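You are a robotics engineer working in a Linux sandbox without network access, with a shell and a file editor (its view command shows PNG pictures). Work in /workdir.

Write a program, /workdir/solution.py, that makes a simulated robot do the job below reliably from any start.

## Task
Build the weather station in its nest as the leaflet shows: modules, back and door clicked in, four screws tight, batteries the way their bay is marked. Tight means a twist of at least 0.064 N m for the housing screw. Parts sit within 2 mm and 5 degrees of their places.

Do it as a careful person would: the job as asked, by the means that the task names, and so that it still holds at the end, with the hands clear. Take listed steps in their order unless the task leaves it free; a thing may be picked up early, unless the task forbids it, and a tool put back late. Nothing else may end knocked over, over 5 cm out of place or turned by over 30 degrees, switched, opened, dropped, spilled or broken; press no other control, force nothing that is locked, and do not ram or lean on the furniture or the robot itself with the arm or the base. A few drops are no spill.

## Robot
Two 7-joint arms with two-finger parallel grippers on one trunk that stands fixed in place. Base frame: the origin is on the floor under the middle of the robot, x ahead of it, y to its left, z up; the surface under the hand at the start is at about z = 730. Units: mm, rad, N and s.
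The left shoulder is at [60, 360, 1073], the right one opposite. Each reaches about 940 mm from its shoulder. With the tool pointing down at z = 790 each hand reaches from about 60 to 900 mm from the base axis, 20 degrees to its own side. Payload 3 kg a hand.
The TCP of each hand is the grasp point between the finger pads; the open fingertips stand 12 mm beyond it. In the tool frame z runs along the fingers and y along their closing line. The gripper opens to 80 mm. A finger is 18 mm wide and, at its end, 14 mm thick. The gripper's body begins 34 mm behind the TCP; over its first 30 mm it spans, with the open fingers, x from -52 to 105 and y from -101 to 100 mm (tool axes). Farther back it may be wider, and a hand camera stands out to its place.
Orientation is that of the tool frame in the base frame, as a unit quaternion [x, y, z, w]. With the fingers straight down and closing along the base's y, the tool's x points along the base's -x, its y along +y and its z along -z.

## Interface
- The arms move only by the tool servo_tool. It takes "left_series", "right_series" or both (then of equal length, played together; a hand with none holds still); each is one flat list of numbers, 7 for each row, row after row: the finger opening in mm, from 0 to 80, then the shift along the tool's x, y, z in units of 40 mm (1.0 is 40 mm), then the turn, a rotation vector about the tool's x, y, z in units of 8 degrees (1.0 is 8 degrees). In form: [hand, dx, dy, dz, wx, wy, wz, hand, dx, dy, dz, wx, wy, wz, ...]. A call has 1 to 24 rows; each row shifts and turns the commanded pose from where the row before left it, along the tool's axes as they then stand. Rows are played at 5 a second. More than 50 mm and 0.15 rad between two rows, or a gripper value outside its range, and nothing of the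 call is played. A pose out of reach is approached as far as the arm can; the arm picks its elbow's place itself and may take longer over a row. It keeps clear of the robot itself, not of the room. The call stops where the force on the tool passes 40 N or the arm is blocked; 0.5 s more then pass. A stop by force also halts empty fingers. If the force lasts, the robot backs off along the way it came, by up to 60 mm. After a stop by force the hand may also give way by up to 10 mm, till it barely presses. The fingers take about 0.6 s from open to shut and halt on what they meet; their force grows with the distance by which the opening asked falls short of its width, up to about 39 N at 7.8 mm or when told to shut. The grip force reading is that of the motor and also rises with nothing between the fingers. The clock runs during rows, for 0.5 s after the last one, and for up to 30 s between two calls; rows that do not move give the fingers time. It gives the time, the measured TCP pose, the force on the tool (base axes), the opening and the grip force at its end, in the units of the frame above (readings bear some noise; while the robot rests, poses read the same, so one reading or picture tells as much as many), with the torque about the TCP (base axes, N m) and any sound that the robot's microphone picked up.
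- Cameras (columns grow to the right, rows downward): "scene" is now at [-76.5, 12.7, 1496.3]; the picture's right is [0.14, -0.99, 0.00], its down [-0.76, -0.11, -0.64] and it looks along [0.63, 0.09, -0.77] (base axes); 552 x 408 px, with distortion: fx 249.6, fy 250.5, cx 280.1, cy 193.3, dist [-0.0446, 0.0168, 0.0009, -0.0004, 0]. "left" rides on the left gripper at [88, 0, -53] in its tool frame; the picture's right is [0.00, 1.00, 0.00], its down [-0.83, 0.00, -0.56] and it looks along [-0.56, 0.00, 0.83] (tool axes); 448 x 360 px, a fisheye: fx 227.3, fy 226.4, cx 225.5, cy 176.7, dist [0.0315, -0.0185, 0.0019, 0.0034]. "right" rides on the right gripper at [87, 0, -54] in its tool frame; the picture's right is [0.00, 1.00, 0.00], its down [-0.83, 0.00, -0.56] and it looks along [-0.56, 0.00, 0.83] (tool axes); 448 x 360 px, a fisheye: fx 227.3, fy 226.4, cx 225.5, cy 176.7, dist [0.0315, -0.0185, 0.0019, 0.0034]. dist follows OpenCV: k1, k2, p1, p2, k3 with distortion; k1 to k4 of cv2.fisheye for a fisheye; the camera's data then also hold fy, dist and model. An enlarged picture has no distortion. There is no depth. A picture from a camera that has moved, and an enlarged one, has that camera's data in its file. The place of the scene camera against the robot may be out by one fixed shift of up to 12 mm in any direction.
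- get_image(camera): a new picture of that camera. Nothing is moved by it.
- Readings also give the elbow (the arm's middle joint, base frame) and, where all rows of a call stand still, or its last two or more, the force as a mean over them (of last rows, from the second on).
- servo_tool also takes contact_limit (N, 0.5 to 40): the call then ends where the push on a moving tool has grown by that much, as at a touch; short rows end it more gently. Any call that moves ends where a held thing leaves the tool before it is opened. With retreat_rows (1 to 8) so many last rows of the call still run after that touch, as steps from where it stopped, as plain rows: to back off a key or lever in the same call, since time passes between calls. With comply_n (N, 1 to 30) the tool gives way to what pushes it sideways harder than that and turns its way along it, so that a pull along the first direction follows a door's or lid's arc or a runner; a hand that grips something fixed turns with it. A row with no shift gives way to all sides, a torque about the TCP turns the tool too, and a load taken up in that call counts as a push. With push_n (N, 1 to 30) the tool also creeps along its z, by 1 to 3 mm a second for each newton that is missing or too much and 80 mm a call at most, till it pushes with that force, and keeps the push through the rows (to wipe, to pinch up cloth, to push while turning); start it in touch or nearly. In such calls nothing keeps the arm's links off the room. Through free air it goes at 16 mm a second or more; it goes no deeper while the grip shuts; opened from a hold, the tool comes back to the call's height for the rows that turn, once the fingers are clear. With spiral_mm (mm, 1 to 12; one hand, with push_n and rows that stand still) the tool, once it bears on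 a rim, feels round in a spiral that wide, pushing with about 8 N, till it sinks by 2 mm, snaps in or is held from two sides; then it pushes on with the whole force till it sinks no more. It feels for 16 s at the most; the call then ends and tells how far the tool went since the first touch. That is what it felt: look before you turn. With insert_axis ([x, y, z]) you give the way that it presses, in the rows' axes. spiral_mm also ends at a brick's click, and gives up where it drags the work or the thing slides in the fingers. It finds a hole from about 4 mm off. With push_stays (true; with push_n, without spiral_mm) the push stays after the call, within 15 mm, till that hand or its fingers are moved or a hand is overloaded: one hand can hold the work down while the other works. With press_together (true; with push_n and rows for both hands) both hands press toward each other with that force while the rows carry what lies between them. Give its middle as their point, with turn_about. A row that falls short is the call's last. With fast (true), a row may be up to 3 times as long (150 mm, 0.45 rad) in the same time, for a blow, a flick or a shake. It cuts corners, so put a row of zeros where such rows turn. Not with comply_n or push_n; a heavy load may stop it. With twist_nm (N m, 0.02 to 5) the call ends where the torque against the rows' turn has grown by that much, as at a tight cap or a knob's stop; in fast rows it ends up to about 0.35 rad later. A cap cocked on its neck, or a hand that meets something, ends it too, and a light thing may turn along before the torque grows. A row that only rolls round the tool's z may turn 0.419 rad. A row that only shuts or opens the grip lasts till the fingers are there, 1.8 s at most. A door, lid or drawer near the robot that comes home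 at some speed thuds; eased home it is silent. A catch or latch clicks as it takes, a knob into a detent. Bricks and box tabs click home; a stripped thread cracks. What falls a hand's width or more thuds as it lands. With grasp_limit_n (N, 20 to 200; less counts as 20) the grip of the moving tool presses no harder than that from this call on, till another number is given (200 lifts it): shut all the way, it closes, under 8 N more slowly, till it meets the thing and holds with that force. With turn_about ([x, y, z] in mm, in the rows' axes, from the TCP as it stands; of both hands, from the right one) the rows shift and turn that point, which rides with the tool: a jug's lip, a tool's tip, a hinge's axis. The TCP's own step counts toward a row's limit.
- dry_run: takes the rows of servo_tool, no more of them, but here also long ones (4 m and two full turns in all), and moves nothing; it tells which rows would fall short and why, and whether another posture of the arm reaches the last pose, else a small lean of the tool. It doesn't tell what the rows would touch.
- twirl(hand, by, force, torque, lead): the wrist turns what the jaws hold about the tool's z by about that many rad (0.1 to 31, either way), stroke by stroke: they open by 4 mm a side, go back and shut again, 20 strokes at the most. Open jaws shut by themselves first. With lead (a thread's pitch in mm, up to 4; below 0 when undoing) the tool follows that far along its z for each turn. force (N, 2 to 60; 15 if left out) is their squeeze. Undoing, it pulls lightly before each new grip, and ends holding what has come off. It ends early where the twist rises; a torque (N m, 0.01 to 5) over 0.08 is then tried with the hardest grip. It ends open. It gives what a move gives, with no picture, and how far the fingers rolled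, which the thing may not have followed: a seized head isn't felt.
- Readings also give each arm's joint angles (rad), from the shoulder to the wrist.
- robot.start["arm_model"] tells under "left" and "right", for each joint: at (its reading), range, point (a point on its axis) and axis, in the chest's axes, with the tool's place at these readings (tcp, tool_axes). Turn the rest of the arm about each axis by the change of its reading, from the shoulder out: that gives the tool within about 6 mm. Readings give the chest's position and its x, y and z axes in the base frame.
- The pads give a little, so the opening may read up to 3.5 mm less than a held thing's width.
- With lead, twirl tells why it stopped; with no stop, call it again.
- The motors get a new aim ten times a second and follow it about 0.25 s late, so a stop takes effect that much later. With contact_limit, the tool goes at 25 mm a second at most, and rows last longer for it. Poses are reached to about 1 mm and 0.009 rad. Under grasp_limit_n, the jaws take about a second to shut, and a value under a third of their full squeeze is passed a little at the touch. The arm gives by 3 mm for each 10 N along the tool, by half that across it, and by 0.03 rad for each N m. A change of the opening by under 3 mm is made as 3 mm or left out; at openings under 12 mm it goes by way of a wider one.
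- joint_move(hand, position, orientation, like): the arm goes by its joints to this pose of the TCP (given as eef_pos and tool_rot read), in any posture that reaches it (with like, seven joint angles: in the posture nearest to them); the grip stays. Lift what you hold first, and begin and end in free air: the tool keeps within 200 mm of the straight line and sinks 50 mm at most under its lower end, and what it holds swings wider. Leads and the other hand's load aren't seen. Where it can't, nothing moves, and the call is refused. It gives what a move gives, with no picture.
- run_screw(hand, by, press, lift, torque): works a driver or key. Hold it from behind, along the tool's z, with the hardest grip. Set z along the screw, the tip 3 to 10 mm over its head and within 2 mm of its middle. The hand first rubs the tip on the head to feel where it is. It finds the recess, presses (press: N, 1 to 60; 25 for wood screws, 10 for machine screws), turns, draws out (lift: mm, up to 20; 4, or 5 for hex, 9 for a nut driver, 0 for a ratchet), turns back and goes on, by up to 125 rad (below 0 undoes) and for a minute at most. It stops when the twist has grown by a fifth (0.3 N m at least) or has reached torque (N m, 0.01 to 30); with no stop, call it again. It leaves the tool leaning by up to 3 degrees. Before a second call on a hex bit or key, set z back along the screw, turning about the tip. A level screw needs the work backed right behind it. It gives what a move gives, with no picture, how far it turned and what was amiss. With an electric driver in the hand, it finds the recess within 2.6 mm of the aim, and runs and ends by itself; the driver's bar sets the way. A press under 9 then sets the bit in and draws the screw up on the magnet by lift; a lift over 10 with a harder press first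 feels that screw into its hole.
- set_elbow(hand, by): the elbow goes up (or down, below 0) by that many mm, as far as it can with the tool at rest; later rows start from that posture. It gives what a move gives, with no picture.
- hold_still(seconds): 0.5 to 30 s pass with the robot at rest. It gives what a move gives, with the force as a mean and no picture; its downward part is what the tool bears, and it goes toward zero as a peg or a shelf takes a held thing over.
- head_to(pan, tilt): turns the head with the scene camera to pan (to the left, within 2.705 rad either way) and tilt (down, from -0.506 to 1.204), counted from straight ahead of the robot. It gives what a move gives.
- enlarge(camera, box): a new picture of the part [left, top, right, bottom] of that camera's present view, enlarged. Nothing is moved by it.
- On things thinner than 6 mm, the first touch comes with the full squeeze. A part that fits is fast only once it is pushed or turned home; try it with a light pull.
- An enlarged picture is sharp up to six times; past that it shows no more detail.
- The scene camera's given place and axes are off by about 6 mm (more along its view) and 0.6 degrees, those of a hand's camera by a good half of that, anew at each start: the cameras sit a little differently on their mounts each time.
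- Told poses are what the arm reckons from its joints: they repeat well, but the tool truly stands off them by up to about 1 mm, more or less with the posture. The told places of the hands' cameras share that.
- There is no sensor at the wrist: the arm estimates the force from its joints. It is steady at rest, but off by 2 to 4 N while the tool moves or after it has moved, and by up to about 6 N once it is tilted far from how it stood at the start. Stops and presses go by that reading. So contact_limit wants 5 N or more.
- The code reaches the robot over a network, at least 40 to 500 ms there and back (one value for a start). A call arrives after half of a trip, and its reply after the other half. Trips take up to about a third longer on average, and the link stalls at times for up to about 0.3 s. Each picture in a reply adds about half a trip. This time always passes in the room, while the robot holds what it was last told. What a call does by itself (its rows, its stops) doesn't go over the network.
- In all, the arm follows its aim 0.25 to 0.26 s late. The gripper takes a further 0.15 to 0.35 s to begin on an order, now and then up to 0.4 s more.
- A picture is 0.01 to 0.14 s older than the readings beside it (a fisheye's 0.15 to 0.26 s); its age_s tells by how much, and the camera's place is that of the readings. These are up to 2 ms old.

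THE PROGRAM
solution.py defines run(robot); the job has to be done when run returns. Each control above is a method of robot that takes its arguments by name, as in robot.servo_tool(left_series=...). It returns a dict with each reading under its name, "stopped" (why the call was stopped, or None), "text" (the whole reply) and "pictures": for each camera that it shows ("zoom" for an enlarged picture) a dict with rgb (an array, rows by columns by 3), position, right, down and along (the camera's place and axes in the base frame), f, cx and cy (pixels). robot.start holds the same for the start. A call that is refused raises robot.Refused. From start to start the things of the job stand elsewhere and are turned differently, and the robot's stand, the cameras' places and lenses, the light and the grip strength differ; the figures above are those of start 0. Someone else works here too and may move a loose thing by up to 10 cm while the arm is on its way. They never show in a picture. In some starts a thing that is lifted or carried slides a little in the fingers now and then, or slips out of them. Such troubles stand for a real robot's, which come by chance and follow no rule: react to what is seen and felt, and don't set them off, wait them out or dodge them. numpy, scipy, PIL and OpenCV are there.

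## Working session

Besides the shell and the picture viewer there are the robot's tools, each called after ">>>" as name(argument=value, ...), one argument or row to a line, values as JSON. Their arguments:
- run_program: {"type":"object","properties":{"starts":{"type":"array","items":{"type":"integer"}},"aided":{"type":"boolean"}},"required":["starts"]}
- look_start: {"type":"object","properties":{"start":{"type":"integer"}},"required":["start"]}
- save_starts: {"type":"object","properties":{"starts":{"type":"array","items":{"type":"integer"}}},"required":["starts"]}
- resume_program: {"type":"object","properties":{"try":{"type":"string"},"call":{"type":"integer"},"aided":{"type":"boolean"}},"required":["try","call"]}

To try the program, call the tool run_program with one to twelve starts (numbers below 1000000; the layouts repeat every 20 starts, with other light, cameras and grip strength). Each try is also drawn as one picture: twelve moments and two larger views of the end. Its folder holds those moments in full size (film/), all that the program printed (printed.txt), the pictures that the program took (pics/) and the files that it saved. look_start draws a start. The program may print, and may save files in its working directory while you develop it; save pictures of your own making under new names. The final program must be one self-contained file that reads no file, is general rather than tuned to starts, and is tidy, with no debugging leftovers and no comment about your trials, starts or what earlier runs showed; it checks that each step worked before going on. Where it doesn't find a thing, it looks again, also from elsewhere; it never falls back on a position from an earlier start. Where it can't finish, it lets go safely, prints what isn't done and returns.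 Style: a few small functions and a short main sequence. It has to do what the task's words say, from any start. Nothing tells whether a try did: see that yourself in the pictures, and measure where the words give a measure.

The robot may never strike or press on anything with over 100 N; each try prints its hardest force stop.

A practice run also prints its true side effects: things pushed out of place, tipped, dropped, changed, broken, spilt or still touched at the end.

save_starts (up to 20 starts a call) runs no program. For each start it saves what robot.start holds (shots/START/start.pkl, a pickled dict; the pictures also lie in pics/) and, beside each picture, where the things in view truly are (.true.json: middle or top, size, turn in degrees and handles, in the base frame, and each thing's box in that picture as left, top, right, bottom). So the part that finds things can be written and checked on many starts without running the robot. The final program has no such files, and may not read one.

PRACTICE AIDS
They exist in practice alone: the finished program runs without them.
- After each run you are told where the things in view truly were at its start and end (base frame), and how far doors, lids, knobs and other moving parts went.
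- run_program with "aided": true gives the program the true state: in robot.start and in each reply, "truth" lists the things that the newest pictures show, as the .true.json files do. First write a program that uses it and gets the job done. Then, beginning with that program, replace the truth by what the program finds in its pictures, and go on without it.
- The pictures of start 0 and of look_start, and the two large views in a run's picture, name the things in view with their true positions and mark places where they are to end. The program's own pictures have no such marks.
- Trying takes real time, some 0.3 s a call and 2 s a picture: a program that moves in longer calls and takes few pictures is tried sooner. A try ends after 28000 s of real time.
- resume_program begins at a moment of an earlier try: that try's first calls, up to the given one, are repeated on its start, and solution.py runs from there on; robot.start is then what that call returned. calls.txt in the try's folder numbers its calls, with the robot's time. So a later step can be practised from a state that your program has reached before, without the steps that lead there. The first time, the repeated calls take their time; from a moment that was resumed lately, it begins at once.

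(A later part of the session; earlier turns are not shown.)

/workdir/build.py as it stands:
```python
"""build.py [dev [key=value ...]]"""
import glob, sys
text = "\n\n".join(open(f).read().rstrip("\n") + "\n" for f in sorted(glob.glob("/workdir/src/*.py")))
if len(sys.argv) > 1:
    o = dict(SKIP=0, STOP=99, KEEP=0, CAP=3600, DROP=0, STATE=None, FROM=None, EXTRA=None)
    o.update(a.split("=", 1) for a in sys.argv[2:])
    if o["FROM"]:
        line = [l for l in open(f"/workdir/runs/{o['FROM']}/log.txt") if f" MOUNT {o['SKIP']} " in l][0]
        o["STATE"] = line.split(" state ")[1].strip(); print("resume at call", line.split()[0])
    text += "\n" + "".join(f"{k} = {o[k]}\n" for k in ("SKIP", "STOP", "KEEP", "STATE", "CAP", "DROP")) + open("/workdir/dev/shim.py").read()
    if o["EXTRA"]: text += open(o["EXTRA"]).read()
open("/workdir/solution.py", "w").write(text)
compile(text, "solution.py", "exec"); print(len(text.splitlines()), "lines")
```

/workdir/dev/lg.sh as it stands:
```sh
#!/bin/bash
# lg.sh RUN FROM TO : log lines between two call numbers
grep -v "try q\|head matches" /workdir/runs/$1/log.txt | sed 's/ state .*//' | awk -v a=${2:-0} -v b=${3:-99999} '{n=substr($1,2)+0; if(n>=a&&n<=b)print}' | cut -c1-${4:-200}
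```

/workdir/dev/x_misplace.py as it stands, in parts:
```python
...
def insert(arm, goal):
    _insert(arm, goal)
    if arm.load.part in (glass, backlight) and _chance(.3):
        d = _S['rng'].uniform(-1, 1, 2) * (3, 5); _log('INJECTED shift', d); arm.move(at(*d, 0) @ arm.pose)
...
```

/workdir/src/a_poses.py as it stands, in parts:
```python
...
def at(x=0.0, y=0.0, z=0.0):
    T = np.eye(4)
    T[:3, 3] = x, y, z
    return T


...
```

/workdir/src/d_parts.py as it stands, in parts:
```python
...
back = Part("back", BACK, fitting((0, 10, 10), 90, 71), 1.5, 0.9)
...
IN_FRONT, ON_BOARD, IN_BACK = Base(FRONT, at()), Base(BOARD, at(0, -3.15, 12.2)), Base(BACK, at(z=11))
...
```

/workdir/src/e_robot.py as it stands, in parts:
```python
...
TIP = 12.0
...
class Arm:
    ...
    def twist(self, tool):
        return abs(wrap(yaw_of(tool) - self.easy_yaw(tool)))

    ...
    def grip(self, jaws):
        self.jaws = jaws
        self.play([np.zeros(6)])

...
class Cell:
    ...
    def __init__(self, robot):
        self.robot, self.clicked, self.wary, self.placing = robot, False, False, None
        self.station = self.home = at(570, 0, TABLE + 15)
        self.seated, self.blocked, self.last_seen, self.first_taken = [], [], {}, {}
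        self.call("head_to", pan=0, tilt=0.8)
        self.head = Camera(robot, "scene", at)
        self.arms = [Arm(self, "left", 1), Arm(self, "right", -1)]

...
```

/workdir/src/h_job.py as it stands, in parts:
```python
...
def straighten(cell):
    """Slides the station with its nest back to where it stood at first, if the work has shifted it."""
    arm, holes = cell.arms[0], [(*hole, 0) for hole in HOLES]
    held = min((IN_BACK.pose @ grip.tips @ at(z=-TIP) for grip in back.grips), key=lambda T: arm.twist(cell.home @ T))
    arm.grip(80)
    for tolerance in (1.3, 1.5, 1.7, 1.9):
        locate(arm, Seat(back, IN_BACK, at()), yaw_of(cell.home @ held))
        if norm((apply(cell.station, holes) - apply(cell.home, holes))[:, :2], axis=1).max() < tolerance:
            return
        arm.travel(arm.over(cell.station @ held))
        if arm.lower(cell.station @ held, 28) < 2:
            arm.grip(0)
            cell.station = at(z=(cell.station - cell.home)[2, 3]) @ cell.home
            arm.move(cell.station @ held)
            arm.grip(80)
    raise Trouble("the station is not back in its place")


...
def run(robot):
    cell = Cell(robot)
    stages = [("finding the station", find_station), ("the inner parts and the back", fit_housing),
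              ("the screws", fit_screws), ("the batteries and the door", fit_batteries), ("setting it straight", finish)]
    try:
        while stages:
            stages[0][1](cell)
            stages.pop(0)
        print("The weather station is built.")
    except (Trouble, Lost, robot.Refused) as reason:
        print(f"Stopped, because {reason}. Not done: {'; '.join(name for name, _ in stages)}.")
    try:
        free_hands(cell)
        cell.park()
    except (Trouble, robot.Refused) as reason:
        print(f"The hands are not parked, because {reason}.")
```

```bash
cd /workdir && sed -i 's/cell\.home/cell.origin/g; s/self\.station = self\.home/self.station = self.origin/' src/*.py dev/shim.py && python3 - <<'E'
import sys; sys.path.insert(0,'dev'); from ed import *
sub('src/h_job.py','''    held = min((IN_BACK.pose @ grip.tips @ at(z=-TIP) for grip in back.grips), key=lambda T: arm.twist(cell.origin @ T))
''','''    holds = [IN_BACK.pose @ grip.tips @ at(z=-TIP) for grip in back.grips]
    held = min(holds, key=lambda hold: arm.twist(cell.origin @ hold))
''')
sub('src/h_job.py','("setting it straight", finish)','("squaring up", finish)')
E
awk 'length>120{print FILENAME": "FNR}' src/*.py; python3 build.py dev CAP=5000
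for r in runs/05[7-9]* runs/06[0-5]* runs/070*; do [ -f $r/printed.txt ] && sed 's/^#[0-9]* k[0-9]* //' $r/printed.txt | grep -v "^real\|is built" | sort -u ; done | sort | uniq -c | sort -rn | head -40; ls -d runs/05[7-9]* runs/06[0-5]* runs/070* | wc -l
```

```text
1855 lines
     17 Trying again: the fingers have no room at the screw.
     10 Trying again: the screwdriver has slid in the fingers.
      9 Trying again: the battery is not fast in its seat.
      8 Trying again: the right hand was stopped: injected drop.
      7 Trying again: the left hand was stopped: stopped in row 4 (left hand): the held thing left the tool; the commanded pose is now the measured one.
      7 Trying again: the fingers have no room at the battery.
      6 Trying again: the left hand was stopped: injected drop.
      6 Trying again: injected.
      5 Trying again: the left hand fell short of its aim.
      5 Trying again: the fingers have no room at the backlight.
      5 Trying again: the backlight is not fast in its seat.
      4 dev cap
      4 Trying again: the right hand was stopped: stopped in row 2 (right hand): the force on the tool passed its limit at 40 N (the readings are from after the stop); the commanded pose is now the measured one.
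      4 Trying again: the key block is not in its seat.
      4 Stopped, because it went wrong again and again. Not done: the inner parts and the back; the screws; the batteries and the door; centring it.
      3 Trying again: the screw has slid in the fingers.
      3 Trying again: the radio module was not gripped.
      3 Trying again: the left hand was stopped: stopped in row 6 (left hand): the held thing left the tool; the commanded pose is now the measured one.
      3 Trying again: the battery was not gripped.
      3 Trying again: the battery has slid in the fingers.
      3 Stopped, because it went wrong again and again. Not done: the screws; the batteries and the door.
      2 Trying again: the station is not where it was.
      2 Trying again: the station is not in the middle of its nest.
      2 Trying again: the screwdriver was not gripped.
      2 Trying again: the screw was not gripped.
      2 Trying again: the right hand was stopped: stopped in row 7 (right hand): the held thing left the tool; the commanded pose is now the measured one.
      2 Trying again: the right hand was stopped: stopped in row 2 (right hand): the held thing left the tool; the commanded pose is now the measured one.
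      2 Trying again: the right hand was stopped: stopped in row 2 (right hand): the force on the tool passed its limit at 48 N (the readings are from after the stop); the commanded pose is now the measured one.
      2 Trying again: the right hand was stopped: stopped in row 2 (right hand): the force on the tool changed by as much as was asked; the commanded pose now lies on the row's line, as far along as the tool got.
      2 Trying again: the right hand was stopped: stopped in row 15 (right hand): the held thing left the tool; the commanded pose is now the measured one.
      2 Trying again: the right hand was stopped: stopped in row 10 (right hand): the held thing left the tool; the commanded pose is now the measured one.
      2 Trying again: the left hand was stopped: stopped in row 9 (left hand): the held thing left the tool; the commanded pose is now the measured one.
      2 Trying again: the left hand was stopped: stopped in row 2 (left hand): the held thing left the tool; the commanded pose is now the measured one.
      2 Trying again: the left hand was stopped: stopped in row 2 (left hand): the force on the tool passed its limit at 40 N (the readings are from after the stop); the commanded pose is now the measured one.
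      2 Trying again: the left hand was stopped: stopped in row 10 (left hand): the force on the tool passed its limit at 40 N (the readings are from after the stop); the commanded pose is now the measured one.
      2 Trying again: the battery does not go in.
      2 Trying again: a screw does not come tight.
      2 The screwdriver is not put back, because no screwdriver is to be found.
      2 Stopped, because no battery is to be found. Not done: the batteries and the door.
      2 Stopped, because it went wrong again and again. Not done: the inner parts and the back; the screws; the batteries and the door.
86
```

>>> run_program(
  starts=[700,702,703,708,711,712,713,714,715,716,718,719],
  aided=true,
)

```text
start 700: the program ran to its end; ended at 2373 s after 1372 calls; force stops 0; side effects: none; picture: runs/071_start700/film.png
truly, at the start (base frame, mm): display glass middle [466.0, 350.0, 747.0], turned -90.0 degrees; backlight panel middle [550.0, 350.0, 747.0], turned -90.0 degrees; speaker middle [563.0, -278.0, 745.0], turned -109.0 degrees; main board middle [668.0, -195.0, 752.0], turned -90.0 degrees; key block middle [606.0, -220.0, 749.0], turned 24.0 degrees; radio module middle [673.0, -63.0, 745.0], turned -158.0 degrees; pressure module middle [626.0, -79.0, 744.0], turned 35.0 degrees; station back housing middle [668.0, 355.0, 750.0], turned -90.0 degrees; housing screw middle [468.0, 201.0, 750.0], turned -90.0 degrees; housing screw middle [461.0, -21.0, 741.0], turned 53.0 degrees; housing screw middle [472.0, 28.0, 741.0], turned 149.0 degrees; housing screw middle [484.0, -34.0, 741.0], turned 178.0 degrees; battery door middle [483.0, -160.0, 749.0], turned -90.0 degrees; black and copper battery middle [477.0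, -90.0, 745.0], turned 124.0 degrees; black and copper battery middle [619.0, -320.0, 745.0], turned 78.0 degrees; circuit board rest middle [668.0, -195.0, 742.0], turned -90.0 degrees
truly, at the end (base frame, mm): display glass middle [569.0, 91.0, 750.0], turned -90.0 degrees; backlight panel middle [569.0, 91.0, 753.0], turned -90.0 degrees; speaker middle [568.0, -20.0, 756.0], turned -147.0 degrees; main board middle [568.0, 73.0, 763.0], turned -90.0 degrees; key block middle [569.0, 74.0, 770.0], turned 89.0 degrees; radio module middle [568.0, 45.0, 766.0], turned -91.0 degrees; pressure module middle [568.0, 17.0, 765.0], turned -1.0 degrees; station back housing middle [568.0, 76.0, 768.0], turned -90.0 degrees; housing screw middle [586.0, 182.0, 776.0], turned -80.0 degrees; housing screw middle [550.0, 182.0, 776.0], turned 111.0 degrees; housing screw middle [540.0, -20.0, 776.0], turned 135.0 degrees; housing screw middle [596.0, -20.0, 776.0], turned 129.0 degrees; battery door middle [568.0, 143.0, 781.0], turned -90.0 degrees; black and copper battery middle [577.0, 143.0, 770.0], turned -91.0 degrees; black and copper battery middle [559.0, 143.0, 770.0], turned -92.0 degrees; glass rest middle [508.0, 350.0, 742.0], turned -90.0 degrees
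#1371 k15 The weather station is built.
#1372 k15 real 2688 s, cpu 114 s, sim 2373 s

start 702: the program ran to its end; ended at 2618 s after 1673 calls; force stops 0; side effects: none; picture: runs/071_start702/film.png
truly, at the start (base frame, mm): display glass middle [416.0, 300.0, 747.0], turned -90.0 degrees; backlight panel middle [500.0, 300.0, 747.0], turned -90.0 degrees; speaker middle [506.0, -340.0, 745.0], turned 28.0 degrees; main board middle [618.0, -245.0, 752.0], turned -90.0 degrees; key block middle [531.0, -260.0, 749.0], turned -80.0 degrees; radio module middle [406.0, -400.0, 741.0], turned 5.0 degrees; pressure module middle [374.0, -392.0, 737.0], turned -179.0 degrees; station back housing middle [670.0, 335.0, 747.0], turned 8.0 degrees; housing screw middle [436.0, -50.0, 741.0], turned 97.0 degrees; housing screw middle [418.0, 117.0, 750.0], turned -90.0 degrees; housing screw middle [442.0, 31.0, 741.0], turned 162.0 degrees; housing screw middle [411.0, -52.0, 741.0], turned -157.0 degrees; battery door middle [433.0, -210.0, 749.0], turned -90.0 degrees; black and copper battery middle [665.0, -108.0, 745.0], turned 3.0 degrees; black and copper battery middle [355.0, -204.0, 745.0], turned -46.0 degrees; battery cradle middle [423.0, -315.0, 742.0], turned -90.0 degrees
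truly, at the end (base frame, mm): display glass middle [517.0, 41.0, 750.0], turned -90.0 degrees; backlight panel middle [517.0, 41.0, 753.0], turned -90.0 degrees; speaker middle [517.0, -71.0, 756.0], turned -32.0 degrees; main board middle [517.0, 23.0, 763.0], turned -90.0 degrees; key block middle [517.0, 24.0, 770.0], turned -90.0 degrees; radio module middle [517.0, -5.0, 766.0], turned -89.0 degrees; station back housing middle [517.0, 26.0, 768.0], turned -90.0 degrees; housing screw middle [489.0, -70.0, 776.0], turned -73.0 degrees; housing screw middle [545.0, -70.0, 776.0], turned -98.0 degrees; housing screw middle [535.0, 132.0, 776.0], turned 82.0 degrees; housing screw middle [499.0, 132.0, 776.0], turned -124.0 degrees; battery door middle [517.0, 93.0, 781.0], turned -90.0 degrees; black and copper battery middle [526.0, 93.0, 770.0], turned -90.0 degrees; black and copper battery middle [508.0, 93.0, 771.0], turned -89.0 degrees; battery cradle middle [423.0, -315.0, 742.0], turned -90.0 degrees; blue plug middle [574.0, -450.0, 736.0], turned 0.0 degrees
#817 k8 Trying again: the screw was not gripped.
#846 k8 Trying again: the fingers have no room at the screw.
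#1672 k15 The weather station is built.
#1673 k15 real 2918 s, cpu 171 s, sim 2618 s

start 703: the program ran to its end; ended at 2314 s after 1520 calls; force stops 0; side effects: none; picture: runs/071_start703/film.png
truly, at the start (base frame, mm): display glass middle [516.0, 200.0, 747.0], turned -90.0 degrees; backlight panel middle [600.0, 200.0, 747.0], turned -90.0 degrees; speaker middle [638.0, -434.0, 745.0], turned -113.0 degrees; main board middle [718.0, -345.0, 752.0], turned -90.0 degrees; key block middle [592.0, -415.0, 749.0], turned -157.0 degrees; radio module middle [733.0, -68.0, 745.0], turned 61.0 degrees; pressure module middle [443.0, -310.0, 744.0], turned -33.0 degrees; station back housing middle [718.0, 205.0, 750.0], turned -90.0 degrees; housing screw middle [521.0, -137.0, 741.0], turned -173.0 degrees; housing screw middle [534.0, -98.0, 741.0], turned -123.0 degrees; battery door middle [533.0, -310.0, 749.0], turned -90.0 degrees; black and copper battery middle [504.0, -482.0, 745.0], turned 176.0 degrees; black and copper battery middle [581.0, -304.0, 745.0], turned -76.0 degrees; battery cradle middle [523.0, -415.0, 742.0], turned -90.0 degrees; cover rest middle [533.0, -310.0, 742.0], turned -90.0 degrees; glass rest middle [558.0, 200.0, 742.0], turned -90.0 degrees
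truly, at the end (base frame, mm): display glass middle [618.0, -60.0, 750.0], turned -91.0 degrees; backlight panel middle [618.0, -60.0, 753.0], turned -91.0 degrees; speaker middle [617.0, -172.0, 756.0], turned -160.0 degrees; main board middle [618.0, -78.0, 763.0], turned -90.0 degrees; key block middle [618.0, -77.0, 770.0], turned -90.0 degrees; radio module middle [618.0, -106.0, 766.0], turned -91.0 degrees; pressure module middle [618.0, -134.0, 765.0], turned 90.0 degrees; station back housing middle [618.0, -75.0, 768.0], turned -91.0 degrees; housing screw middle [637.0, 31.0, 776.0], turned 176.0 degrees; housing screw middle [601.0, 31.0, 776.0], turned -172.0 degrees; housing screw middle [645.0, -171.0, 776.0], turned 130.0 degrees; housing screw middle [589.0, -171.0, 776.0], turned -74.0 degrees; battery door middle [619.0, -8.0, 781.0], turned -90.0 degrees; black and copper battery middle [628.0, -8.0, 770.0], turned -91.0 degrees; black and copper battery middle [610.0, -8.0, 770.0], turned -91.0 degrees; battery cradle middle [523.0, -415.0, 742.0], turned -90.0 degrees
#1275 k12 Trying again: the battery was not gripped.
#1519 k15 The weather station is built.
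#1520 k15 real 2738 s, cpu 113 s, sim 2314 s

start 708: the program ran to its end; ended at 2821 s after 1630 calls; force stops 0; side effects: none; picture: runs/071_start708/film.png
truly, at the start (base frame, mm): display glass middle [566.0, 200.0, 747.0], turned -90.0 degrees; backlight panel middle [650.0, 200.0, 747.0], turned -90.0 degrees; speaker middle [702.0, -443.0, 745.0], turned -71.0 degrees; main board middle [768.0, -345.0, 752.0], turned -90.0 degrees; key block middle [644.0, -380.0, 749.0], turned -76.0 degrees; radio module middle [799.0, -105.0, 745.0], turned 54.0 degrees; pressure module middle [506.0, -499.0, 737.0], turned 100.0 degrees; station back housing middle [768.0, 205.0, 750.0], turned -90.0 degrees; housing screw middle [568.0, 51.0, 750.0], turned -90.0 degrees; housing screw middle [582.0, -95.0, 741.0], turned -90.0 degrees; battery door middle [583.0, -310.0, 749.0], turned -90.0 degrees; black and copper battery middle [509.0, -356.0, 745.0], turned -130.0 degrees; black and copper battery middle [711.0, -389.0, 745.0], turned -88.0 degrees; screw rack middle [568.0, 0.0, 743.0], turned 0.0 degrees; station front housing middle [668.0, -75.0, 761.0], turned -90.0 degrees; battery cradle middle [573.0, -415.0, 742.0], turned -90.0 degrees
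truly, at the end (base frame, mm): display glass middle [668.0, -59.0, 750.0], turned -90.0 degrees; backlight panel middle [668.0, -59.0, 753.0], turned -90.0 degrees; speaker middle [667.0, -171.0, 756.0], turned -157.0 degrees; main board middle [668.0, -77.0, 763.0], turned -90.0 degrees; key block middle [668.0, -76.0, 770.0], turned 90.0 degrees; radio module middle [668.0, -105.0, 766.0], turned -90.0 degrees; pressure module middle [667.0, -133.0, 765.0], turned 89.0 degrees; station back housing middle [668.0, -74.0, 768.0], turned -90.0 degrees; housing screw middle [686.0, 32.0, 776.0], turned 177.0 degrees; housing screw middle [639.0, -170.0, 776.0], turned -99.0 degrees; housing screw middle [650.0, 32.0, 776.0], turned -4.0 degrees; battery door middle [668.0, -7.0, 781.0], turned -90.0 degrees; black and copper battery middle [677.0, -7.0, 770.0], turned -90.0 degrees; black and copper battery middle [658.0, -7.0, 770.0], turned -91.0 degrees; battery cradle middle [573.0, -415.0, 742.0], turned -90.0 degrees; cover rest middle [583.0, -310.0, 742.0], turned -90.0 degrees
#1394 k12 Trying again: the fingers have no room at the battery.
#1629 k15 The weather station is built.
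#1630 k15 real 3124 s, cpu 135 s, sim 2821 s

start 711: the program ran to its end; ended at 3130 s after 1770 calls; force stops 0; side effects: none; picture: runs/071_start711/film.png
truly, at the start (base frame, mm): display glass middle [516.0, 350.0, 747.0], turned -90.0 degrees; backlight panel middle [600.0, 350.0, 747.0], turned -90.0 degrees; speaker middle [561.0, -217.0, 745.0], turned 8.0 degrees; main board middle [718.0, -195.0, 752.0], turned -90.0 degrees; key block middle [642.0, -266.0, 749.0], turned -128.0 degrees; radio module middle [443.0, -173.0, 745.0], turned 69.0 degrees; pressure module middle [531.0, -105.0, 744.0], turned -27.0 degrees; station back housing middle [718.0, 355.0, 750.0], turned -90.0 degrees; housing screw middle [535.0, 17.0, 741.0], turned -150.0 degrees; housing screw middle [517.0, 52.0, 741.0], turned 174.0 degrees; battery door middle [533.0, -160.0, 749.0], turned -90.0 degrees; black and copper battery middle [554.0, -348.0, 742.0], turned 61.0 degrees; black and copper battery middle [700.0, -307.0, 745.0], turned 67.0 degrees; glass rest middle [558.0, 350.0, 742.0], turned -90.0 degrees; battery cradle middle [523.0, -265.0, 742.0], turned -90.0 degrees; screw rack middle [518.0, 150.0, 743.0], turned 0.0 degrees
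truly, at the end (base frame, mm): display glass middle [618.0, 90.0, 750.0], turned -90.0 degrees; backlight panel middle [618.0, 90.0, 753.0], turned -90.0 degrees; speaker middle [618.0, -22.0, 756.0], turned -45.0 degrees; main board middle [618.0, 72.0, 763.0], turned -90.0 degrees; key block middle [619.0, 73.0, 770.0], turned -90.0 degrees; radio module middle [619.0, 44.0, 766.0], turned -90.0 degrees; pressure module middle [619.0, 16.0, 765.0], turned 0.0 degrees; station back housing middle [618.0, 75.0, 768.0], turned -90.0 degrees; housing screw middle [646.0, -21.0, 776.0], turned 132.0 degrees; housing screw middle [600.0, 181.0, 776.0], turned -107.0 degrees; housing screw middle [636.0, 181.0, 776.0], turned -105.0 degrees; housing screw middle [590.0, -21.0, 776.0], turned 107.0 degrees; battery door middle [618.0, 142.0, 781.0], turned -90.0 degrees; black and copper battery middle [609.0, 142.0, 770.0], turned -90.0 degrees; black and copper battery middle [627.0, 142.0, 770.0], turned -90.0 degrees; glass rest middle [558.0, 350.0, 742.0], turned -90.0 degrees
#1769 k15 The weather station is built.
#1770 k15 real 3397 s, cpu 198 s, sim 3130 s

start 712: the program ran to its end; ended at 2170 s after 1489 calls; force stops 0; side effects: none; picture: runs/071_start712/film.png
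truly, at the start (base frame, mm): display glass middle [416.0, 300.0, 747.0], turned -90.0 degrees; backlight panel middle [500.0, 300.0, 747.0], turned -90.0 degrees; speaker middle [498.0, -314.0, 745.0], turned 173.0 degrees; main board middle [618.0, -245.0, 752.0], turned -90.0 degrees; key block middle [551.0, -313.0, 749.0], turned 80.0 degrees; radio module middle [469.0, -155.0, 745.0], turned -98.0 degrees; pressure module middle [657.0, -76.0, 744.0], turned -27.0 degrees; station back housing middle [618.0, 305.0, 750.0], turned -90.0 degrees; housing screw middle [420.0, -45.0, 741.0], turned -8.0 degrees; housing screw middle [418.0, 117.0, 750.0], turned -90.0 degrees; housing screw middle [429.0, 15.0, 741.0], turned 26.0 degrees; housing screw middle [439.0, -94.0, 741.0], turned 67.0 degrees; battery door middle [433.0, -210.0, 749.0], turned -90.0 degrees; black and copper battery middle [355.0, -372.0, 745.0], turned -173.0 degrees; black and copper battery middle [623.0, -97.0, 745.0], turned 103.0 degrees; circuit board rest middle [618.0, -245.0, 742.0], turned -90.0 degrees
truly, at the end (base frame, mm): display glass middle [518.0, 41.0, 750.0], turned -90.0 degrees; backlight panel middle [518.0, 41.0, 753.0], turned -90.0 degrees; speaker middle [518.0, -72.0, 756.0], turned 131.0 degrees; main board middle [518.0, 22.0, 763.0], turned -90.0 degrees; key block middle [518.0, 23.0, 770.0], turned 90.0 degrees; radio module middle [518.0, -6.0, 766.0], turned -90.0 degrees; pressure module middle [519.0, -34.0, 765.0], turned 89.0 degrees; station back housing middle [518.0, 25.0, 768.0], turned -90.0 degrees; housing screw middle [546.0, -71.0, 776.0], turned 70.0 degrees; housing screw middle [501.0, 131.0, 776.0], turned -95.0 degrees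; housing screw middle [490.0, -71.0, 776.0], turned 52.0 degrees; housing screw middle [537.0, 131.0, 776.0], turned 120.0 degrees; battery door middle [519.0, 92.0, 781.0], turned -90.0 degrees; black and copper battery middle [528.0, 92.0, 771.0], turned -90.0 degrees; black and copper battery middle [509.0, 92.0, 770.0], turned -90.0 degrees; battery cradle middle [423.0, -315.0, 742.0], turned -90.0 degrees
#1488 k15 The weather station is built.
#1489 k15 real 2599 s, cpu 123 s, sim 2170 s

start 713: the program ran to its end; ended at 2592 s after 1546 calls; force stops 0; side effects: none; picture: runs/071_start713/film.png
truly, at the start (base frame, mm): display glass middle [466.0, 400.0, 747.0], turned -90.0 degrees; backlight panel middle [550.0, 400.0, 747.0], turned -90.0 degrees; speaker middle [564.0, -251.0, 745.0], turned 79.0 degrees; main board middle [668.0, -145.0, 752.0], turned -90.0 degrees; key block middle [547.0, -175.0, 749.0], turned 135.0 degrees; radio module middle [519.0, -297.0, 742.0], turned 132.0 degrees; pressure module middle [396.0, -207.0, 744.0], turned 173.0 degrees; station back housing middle [668.0, 405.0, 750.0], turned -90.0 degrees; housing screw middle [468.0, 251.0, 750.0], turned -90.0 degrees; housing screw middle [484.0, 103.0, 741.0], turned -123.0 degrees; housing screw middle [477.0, 59.0, 741.0], turned -79.0 degrees; housing screw middle [468.0, 149.0, 750.0], turned -90.0 degrees; battery door middle [483.0, -110.0, 749.0], turned -90.0 degrees; black and copper battery middle [415.0, -147.0, 745.0], turned 102.0 degrees; black and copper battery middle [594.0, -126.0, 745.0], turned 161.0 degrees; station front housing middle [568.0, 125.0, 761.0], turned -90.0 degrees
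truly, at the end (base frame, mm): display glass middle [569.0, 140.0, 750.0], turned -90.0 degrees; backlight panel middle [569.0, 140.0, 753.0], turned -90.0 degrees; speaker middle [569.0, 28.0, 756.0], turned 19.0 degrees; main board middle [568.0, 122.0, 763.0], turned -90.0 degrees; key block middle [569.0, 122.0, 770.0], turned 90.0 degrees; radio module middle [568.0, 94.0, 766.0], turned -91.0 degrees; pressure module middle [568.0, 66.0, 765.0], turned -180.0 degrees; station back housing middle [569.0, 125.0, 768.0], turned -90.0 degrees; housing screw middle [587.0, 231.0, 776.0], turned -95.0 degrees; housing screw middle [551.0, 231.0, 776.0], turned -52.0 degrees; housing screw middle [597.0, 29.0, 776.0], turned -102.0 degrees; housing screw middle [541.0, 29.0, 776.0], turned -90.0 degrees; battery door middle [569.0, 192.0, 781.0], turned -90.0 degrees; black and copper battery middle [578.0, 192.0, 770.0], turned -90.0 degrees; black and copper battery middle [560.0, 192.0, 770.0], turned -90.0 degrees; glass rest middle [508.0, 400.0, 742.0], turned -90.0 degrees
#1173 k12 Trying again: the screwdriver has slid in the fingers.
#1545 k15 The weather station is built.
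#1546 k15 real 2919 s, cpu 138 s, sim 2592 s

start 714: the program ran to its end; ended at 2306 s after 1568 calls; force stops 0; side effects: none; picture: runs/071_start714/film.png
truly, at the start (base frame, mm): display glass middle [466.0, 300.0, 747.0], turned -90.0 degrees; backlight panel middle [550.0, 300.0, 747.0], turned -90.0 degrees; speaker middle [573.0, -335.0, 745.0], turned -90.0 degrees; main board middle [668.0, -245.0, 752.0], turned -90.0 degrees; key block middle [573.0, -275.0, 749.0], turned -90.0 degrees; radio module middle [471.0, -149.0, 745.0], turned -119.0 degrees; pressure module middle [403.0, -221.0, 744.0], turned -116.0 degrees; station back housing middle [668.0, 305.0, 750.0], turned -90.0 degrees; housing screw middle [491.0, 94.0, 741.0], turned 144.0 degrees; housing screw middle [460.0, -3.0, 741.0], turned -171.0 degrees; housing screw middle [468.0, 49.0, 750.0], turned -90.0 degrees; battery door middle [483.0, -210.0, 749.0], turned -90.0 degrees; black and copper battery middle [370.0, -275.0, 745.0], turned 85.0 degrees; black and copper battery middle [403.0, -361.0, 745.0], turned -13.0 degrees; station front housing middle [568.0, 25.0, 761.0], turned -90.0 degrees; screw rack middle [468.0, 100.0, 743.0], turned 0.0 degrees
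truly, at the end (base frame, mm): display glass middle [568.0, 40.0, 750.0], turned -90.0 degrees; backlight panel middle [568.0, 40.0, 753.0], turned -90.0 degrees; speaker middle [568.0, -72.0, 756.0], turned -148.0 degrees; main board middle [568.0, 22.0, 763.0], turned -90.0 degrees; key block middle [567.0, 23.0, 770.0], turned -90.0 degrees; radio module middle [568.0, -6.0, 766.0], turned -90.0 degrees; pressure module middle [568.0, -34.0, 765.0], turned -90.0 degrees; station back housing middle [568.0, 25.0, 768.0], turned -90.0 degrees; housing screw middle [586.0, 131.0, 776.0], turned -84.0 degrees; housing screw middle [596.0, -71.0, 776.0], turned 134.0 degrees; housing screw middle [550.0, 131.0, 776.0], turned 107.0 degrees; housing screw middle [540.0, -71.0, 776.0], turned -86.0 degrees; battery door middle [568.0, 92.0, 781.0], turned -90.0 degrees; black and copper battery middle [577.0, 92.0, 770.0], turned -90.0 degrees; battery cradle middle [473.0, -315.0, 742.0], turned -90.0 degrees; glass rest middle [508.0, 300.0, 742.0], turned -90.0 degrees
#1567 k15 The weather station is built.
#1568 k15 real 2774 s, cpu 144 s, sim 2306 s

start 715: the program ran to its end; ended at 3198 s after 1659 calls; force stops 0; side effects: none; picture: runs/071_start715/film.png
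truly, at the start (base frame, mm): display glass middle [566.0, 300.0, 747.0], turned -90.0 degrees; backlight panel middle [650.0, 300.0, 747.0], turned -90.0 degrees; speaker middle [673.0, -335.0, 745.0], turned -90.0 degrees; main board middle [768.0, -245.0, 752.0], turned -90.0 degrees; key block middle [636.0, -296.0, 749.0], turned 171.0 degrees; radio module middle [607.0, -375.0, 745.0], turned 125.0 degrees; pressure module middle [499.0, -188.0, 744.0], turned -148.0 degrees; station back housing middle [794.0, 277.0, 750.0], turned -91.0 degrees; housing screw middle [581.0, -100.0, 741.0], turned -58.0 degrees; battery door middle [583.0, -210.0, 749.0], turned -90.0 degrees; black and copper battery middle [694.0, -181.0, 745.0], turned 5.0 degrees; black and copper battery middle [657.0, -415.0, 737.0], turned -23.0 degrees; screw rack middle [568.0, 100.0, 743.0], turned 0.0 degrees; cover rest middle [583.0, -210.0, 742.0], turned -90.0 degrees; battery cradle middle [573.0, -315.0, 742.0], turned -90.0 degrees; station front housing middle [668.0, 25.0, 761.0], turned -90.0 degrees
truly, at the end (base frame, mm): display glass middle [668.0, 40.0, 750.0], turned -90.0 degrees; backlight panel middle [668.0, 40.0, 753.0], turned -90.0 degrees; speaker middle [667.0, -73.0, 756.0], turned -151.0 degrees; main board middle [667.0, 21.0, 763.0], turned -90.0 degrees; key block middle [667.0, 22.0, 770.0], turned -90.0 degrees; radio module middle [667.0, -7.0, 766.0], turned -90.0 degrees; pressure module middle [667.0, -35.0, 765.0], turned -90.0 degrees; station back housing middle [668.0, 24.0, 768.0], turned -90.0 degrees; housing screw middle [686.0, 130.0, 776.0], turned -118.0 degrees; housing screw middle [695.0, -72.0, 776.0], turned 109.0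 degrees; housing screw middle [650.0, 130.0, 776.0], turned -101.0 degrees; battery door middle [668.0, 91.0, 781.0], turned -90.0 degrees; black and copper battery middle [658.0, 91.0, 771.0], turned -91.0 degrees; black and copper battery middle [677.0, 91.0, 770.0], turned -90.0 degrees; battery cradle middle [573.0, -315.0, 742.0], turned -90.0 degrees; glass rest middle [608.0, 300.0, 742.0], turned -90.0 degrees
#1267 k12 Trying again: the fingers have no room at the screwdriver.
#1303 k12 Trying again: the fingers have no room at the screwdriver.
#1658 k15 The weather station is built.
#1659 k15 real 3229 s, cpu 155 s, sim 3197 s

start 716: the program ran to its end; ended at 1594 s after 870 calls; force stops 0; side effects: none; picture: runs/071_start716/film.png
truly, at the start (base frame, mm): display glass middle [466.0, 250.0, 747.0], turned -90.0 degrees; backlight panel middle [550.0, 250.0, 747.0], turned -90.0 degrees; speaker middle [597.0, -380.0, 745.0], turned -175.0 degrees; main board middle [668.0, -295.0, 752.0], turned -90.0 degrees; key block middle [573.0, -325.0, 749.0], turned -90.0 degrees; radio module middle [722.0, -115.0, 745.0], turned 0.0 degrees; pressure module middle [673.0, -52.0, 744.0], turned -39.0 degrees; station back housing middle [668.0, 255.0, 750.0], turned -90.0 degrees; housing screw middle [492.0, 91.0, 741.0], turned 128.0 degrees; housing screw middle [483.0, -66.0, 741.0], turned -43.0 degrees; housing screw middle [475.0, -97.0, 741.0], turned 106.0 degrees; housing screw middle [454.0, -70.0, 741.0], turned 161.0 degrees; battery door middle [483.0, -260.0, 749.0], turned -90.0 degrees; black and copper battery middle [621.0, -433.0, 745.0], turned 49.0 degrees; black and copper battery middle [584.0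, -236.0, 745.0], turned -55.0 degrees; glass rest middle [508.0, 250.0, 742.0], turned -90.0 degrees
truly, at the end (base frame, mm): display glass middle [570.0, -10.0, 750.0], turned -90.0 degrees; backlight panel middle [569.0, -11.0, 753.0], turned -90.0 degrees; speaker middle [570.0, -122.0, 756.0], turned 89.0 degrees; main board middle [415.0, 178.0, 748.0], turned -81.0 degrees; key block middle [413.0, 179.0, 754.0], turned -81.0 degrees; radio module middle [419.0, 150.0, 751.0], turned -80.0 degrees; pressure module middle [673.0, -52.0, 744.0], turned -39.0 degrees; station back housing middle [668.0, 255.0, 750.0], turned -90.0 degrees; housing screw middle [483.0, -66.0, 741.0], turned -43.0 degrees; housing screw middle [475.0, -97.0, 741.0], turned 106.0 degrees; housing screw middle [454.0, -70.0, 741.0], turned 161.0 degrees; battery door middle [483.0, -260.0, 749.0], turned -90.0 degrees; black and copper battery middle [621.0, -433.0, 745.0], turned 49.0 degrees; black and copper battery middle [584.0, -236.0, 745.0], turned -55.0 degrees; battery cradle middle [473.0, -365.0, 742.0], turned -90.0 degrees; blue plug middle [624.0, -500.0, 736.0], turned 0.0 degrees
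#540 k5 Trying again: the radio module is not fast in its seat.
#793 k5 Trying again: the radio module is no longer where it was.
#816 k5 Trying again: the radio module is no longer where it was.
#852 k5 Trying again: the radio module was not gripped.
#870 k5 Stopped, because the radio module lies where no hand can take it. Not done: the inner parts and the back; the screws; the batteries and the door; squaring up.
#870 k5 real 1833 s, cpu 370 s, sim 1593 s

start 718: the program ran to its end; ended at 2892 s after 1573 calls; force stops 0; side effects: none; picture: runs/071_start718/film.png
truly, at the start (base frame, mm): display glass middle [566.0, 400.0, 747.0], turned -90.0 degrees; backlight panel middle [650.0, 400.0, 747.0], turned -90.0 degrees; speaker middle [664.0, -239.0, 745.0], turned 85.0 degrees; main board middle [768.0, -145.0, 752.0], turned -90.0 degrees; key block middle [673.0, -175.0, 749.0], turned -90.0 degrees; radio module middle [785.0, 50.0, 745.0], turned -94.0 degrees; pressure module middle [702.0, -107.0, 744.0], turned 115.0 degrees; station back housing middle [768.0, 405.0, 750.0], turned -90.0 degrees; housing screw middle [568.0, 251.0, 750.0], turned -90.0 degrees; housing screw middle [568.0, 217.0, 750.0], turned -90.0 degrees; housing screw middle [572.0, 33.0, 741.0], turned -129.0 degrees; battery door middle [583.0, -110.0, 749.0], turned -90.0 degrees; black and copper battery middle [633.0, -315.0, 737.0], turned 164.0 degrees; black and copper battery middle [558.0, -314.0, 737.0], turned -135.0 degrees; cover rest middle [583.0, -110.0, 742.0], turned -90.0 degrees; glass rest middle [608.0, 400.0, 742.0], turned -90.0 degrees
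truly, at the end (base frame, mm): display glass middle [668.0, 140.0, 750.0], turned -90.0 degrees; backlight panel middle [668.0, 140.0, 753.0], turned -90.0 degrees; speaker middle [669.0, 28.0, 756.0], turned 26.0 degrees; main board middle [668.0, 122.0, 763.0], turned -89.0 degrees; key block middle [668.0, 123.0, 770.0], turned -89.0 degrees; radio module middle [668.0, 94.0, 766.0], turned -89.0 degrees; pressure module middle [669.0, 66.0, 765.0], turned 180.0 degrees; station back housing middle [668.0, 125.0, 768.0], turned -90.0 degrees; housing screw middle [685.0, 231.0, 776.0], turned -104.0 degrees; housing screw middle [649.0, 231.0, 776.0], turned -95.0 degrees; battery door middle [667.0, 192.0, 781.0], turned -89.0 degrees; black and copper battery middle [658.0, 192.0, 770.0], turned -90.0 degrees; glass rest middle [608.0, 400.0, 742.0], turned -90.0 degrees; battery cradle middle [573.0, -215.0, 742.0], turned -90.0 degrees; screw rack middle [568.0, 200.0, 743.0], turned 0.0 degrees; shield roof middle [745.0, 598.0, 738.0], turned -90.0 degrees
#1077 k12 Trying again: the screwdriver has slid in the fingers.
#1298 k12 Trying again: the battery has slid in the fingers.
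#1572 k15 The weather station is built.
#1573 k15 real 3179 s, cpu 145 s, sim 2892 s

start 719: the program ran to its end; ended at 2166 s after 1543 calls; force stops 0; side effects: none; picture: runs/071_start719/film.png
truly, at the start (base frame, mm): display glass middle [516.0, 250.0, 747.0], turned -90.0 degrees; backlight panel middle [600.0, 250.0, 747.0], turned -90.0 degrees; speaker middle [623.0, -385.0, 745.0], turned -90.0 degrees; main board middle [718.0, -295.0, 752.0], turned -90.0 degrees; key block middle [594.0, -324.0, 749.0], turned -148.0 degrees; radio module middle [763.0, 64.0, 745.0], turned -79.0 degrees; pressure module middle [423.0, -405.0, 744.0], turned 159.0 degrees; station back housing middle [718.0, 255.0, 750.0], turned -90.0 degrees; housing screw middle [529.0, -58.0, 741.0], turned -174.0 degrees; housing screw middle [535.0, -97.0, 741.0], turned -179.0 degrees; housing screw middle [521.0, -131.0, 741.0], turned 28.0 degrees; battery door middle [533.0, -260.0, 749.0], turned -90.0 degrees; black and copper battery middle [743.0, -182.0, 745.0], turned 78.0 degrees; black and copper battery middle [458.0, -279.0, 745.0], turned 31.0 degrees; station front housing middle [618.0, -25.0, 761.0], turned -90.0 degrees; battery cradle middle [523.0, -365.0, 742.0], turned -90.0 degrees
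truly, at the end (base frame, mm): display glass middle [617.0, -11.0, 750.0], turned -90.0 degrees; backlight panel middle [617.0, -10.0, 753.0], turned -90.0 degrees; speaker middle [617.0, -123.0, 756.0], turned 175.0 degrees; main board middle [617.0, -29.0, 763.0], turned -90.0 degrees; key block middle [617.0, -28.0, 770.0], turned -90.0 degrees; radio module middle [617.0, -57.0, 766.0], turned -90.0 degrees; pressure module middle [617.0, -85.0, 765.0], turned -91.0 degrees; station back housing middle [617.0, -26.0, 768.0], turned -90.0 degrees; housing screw middle [635.0, 80.0, 776.0], turned -58.0 degrees; housing screw middle [589.0, -122.0, 776.0], turned 99.0 degrees; housing screw middle [645.0, -122.0, 776.0], turned 106.0 degrees; housing screw middle [599.0, 80.0, 776.0], turned -160.0 degrees; battery door middle [617.0, 41.0, 781.0], turned -90.0 degrees; black and copper battery middle [608.0, 41.0, 771.0], turned -90.0 degrees; black and copper battery middle [626.0, 41.0, 770.0], turned -91.0 degrees; battery cradle middle [523.0, -365.0, 742.0], turned -90.0 degrees
#1542 k15 The weather station is built.
#1543 k15 real 2632 s, cpu 120 s, sim 2166 s
```

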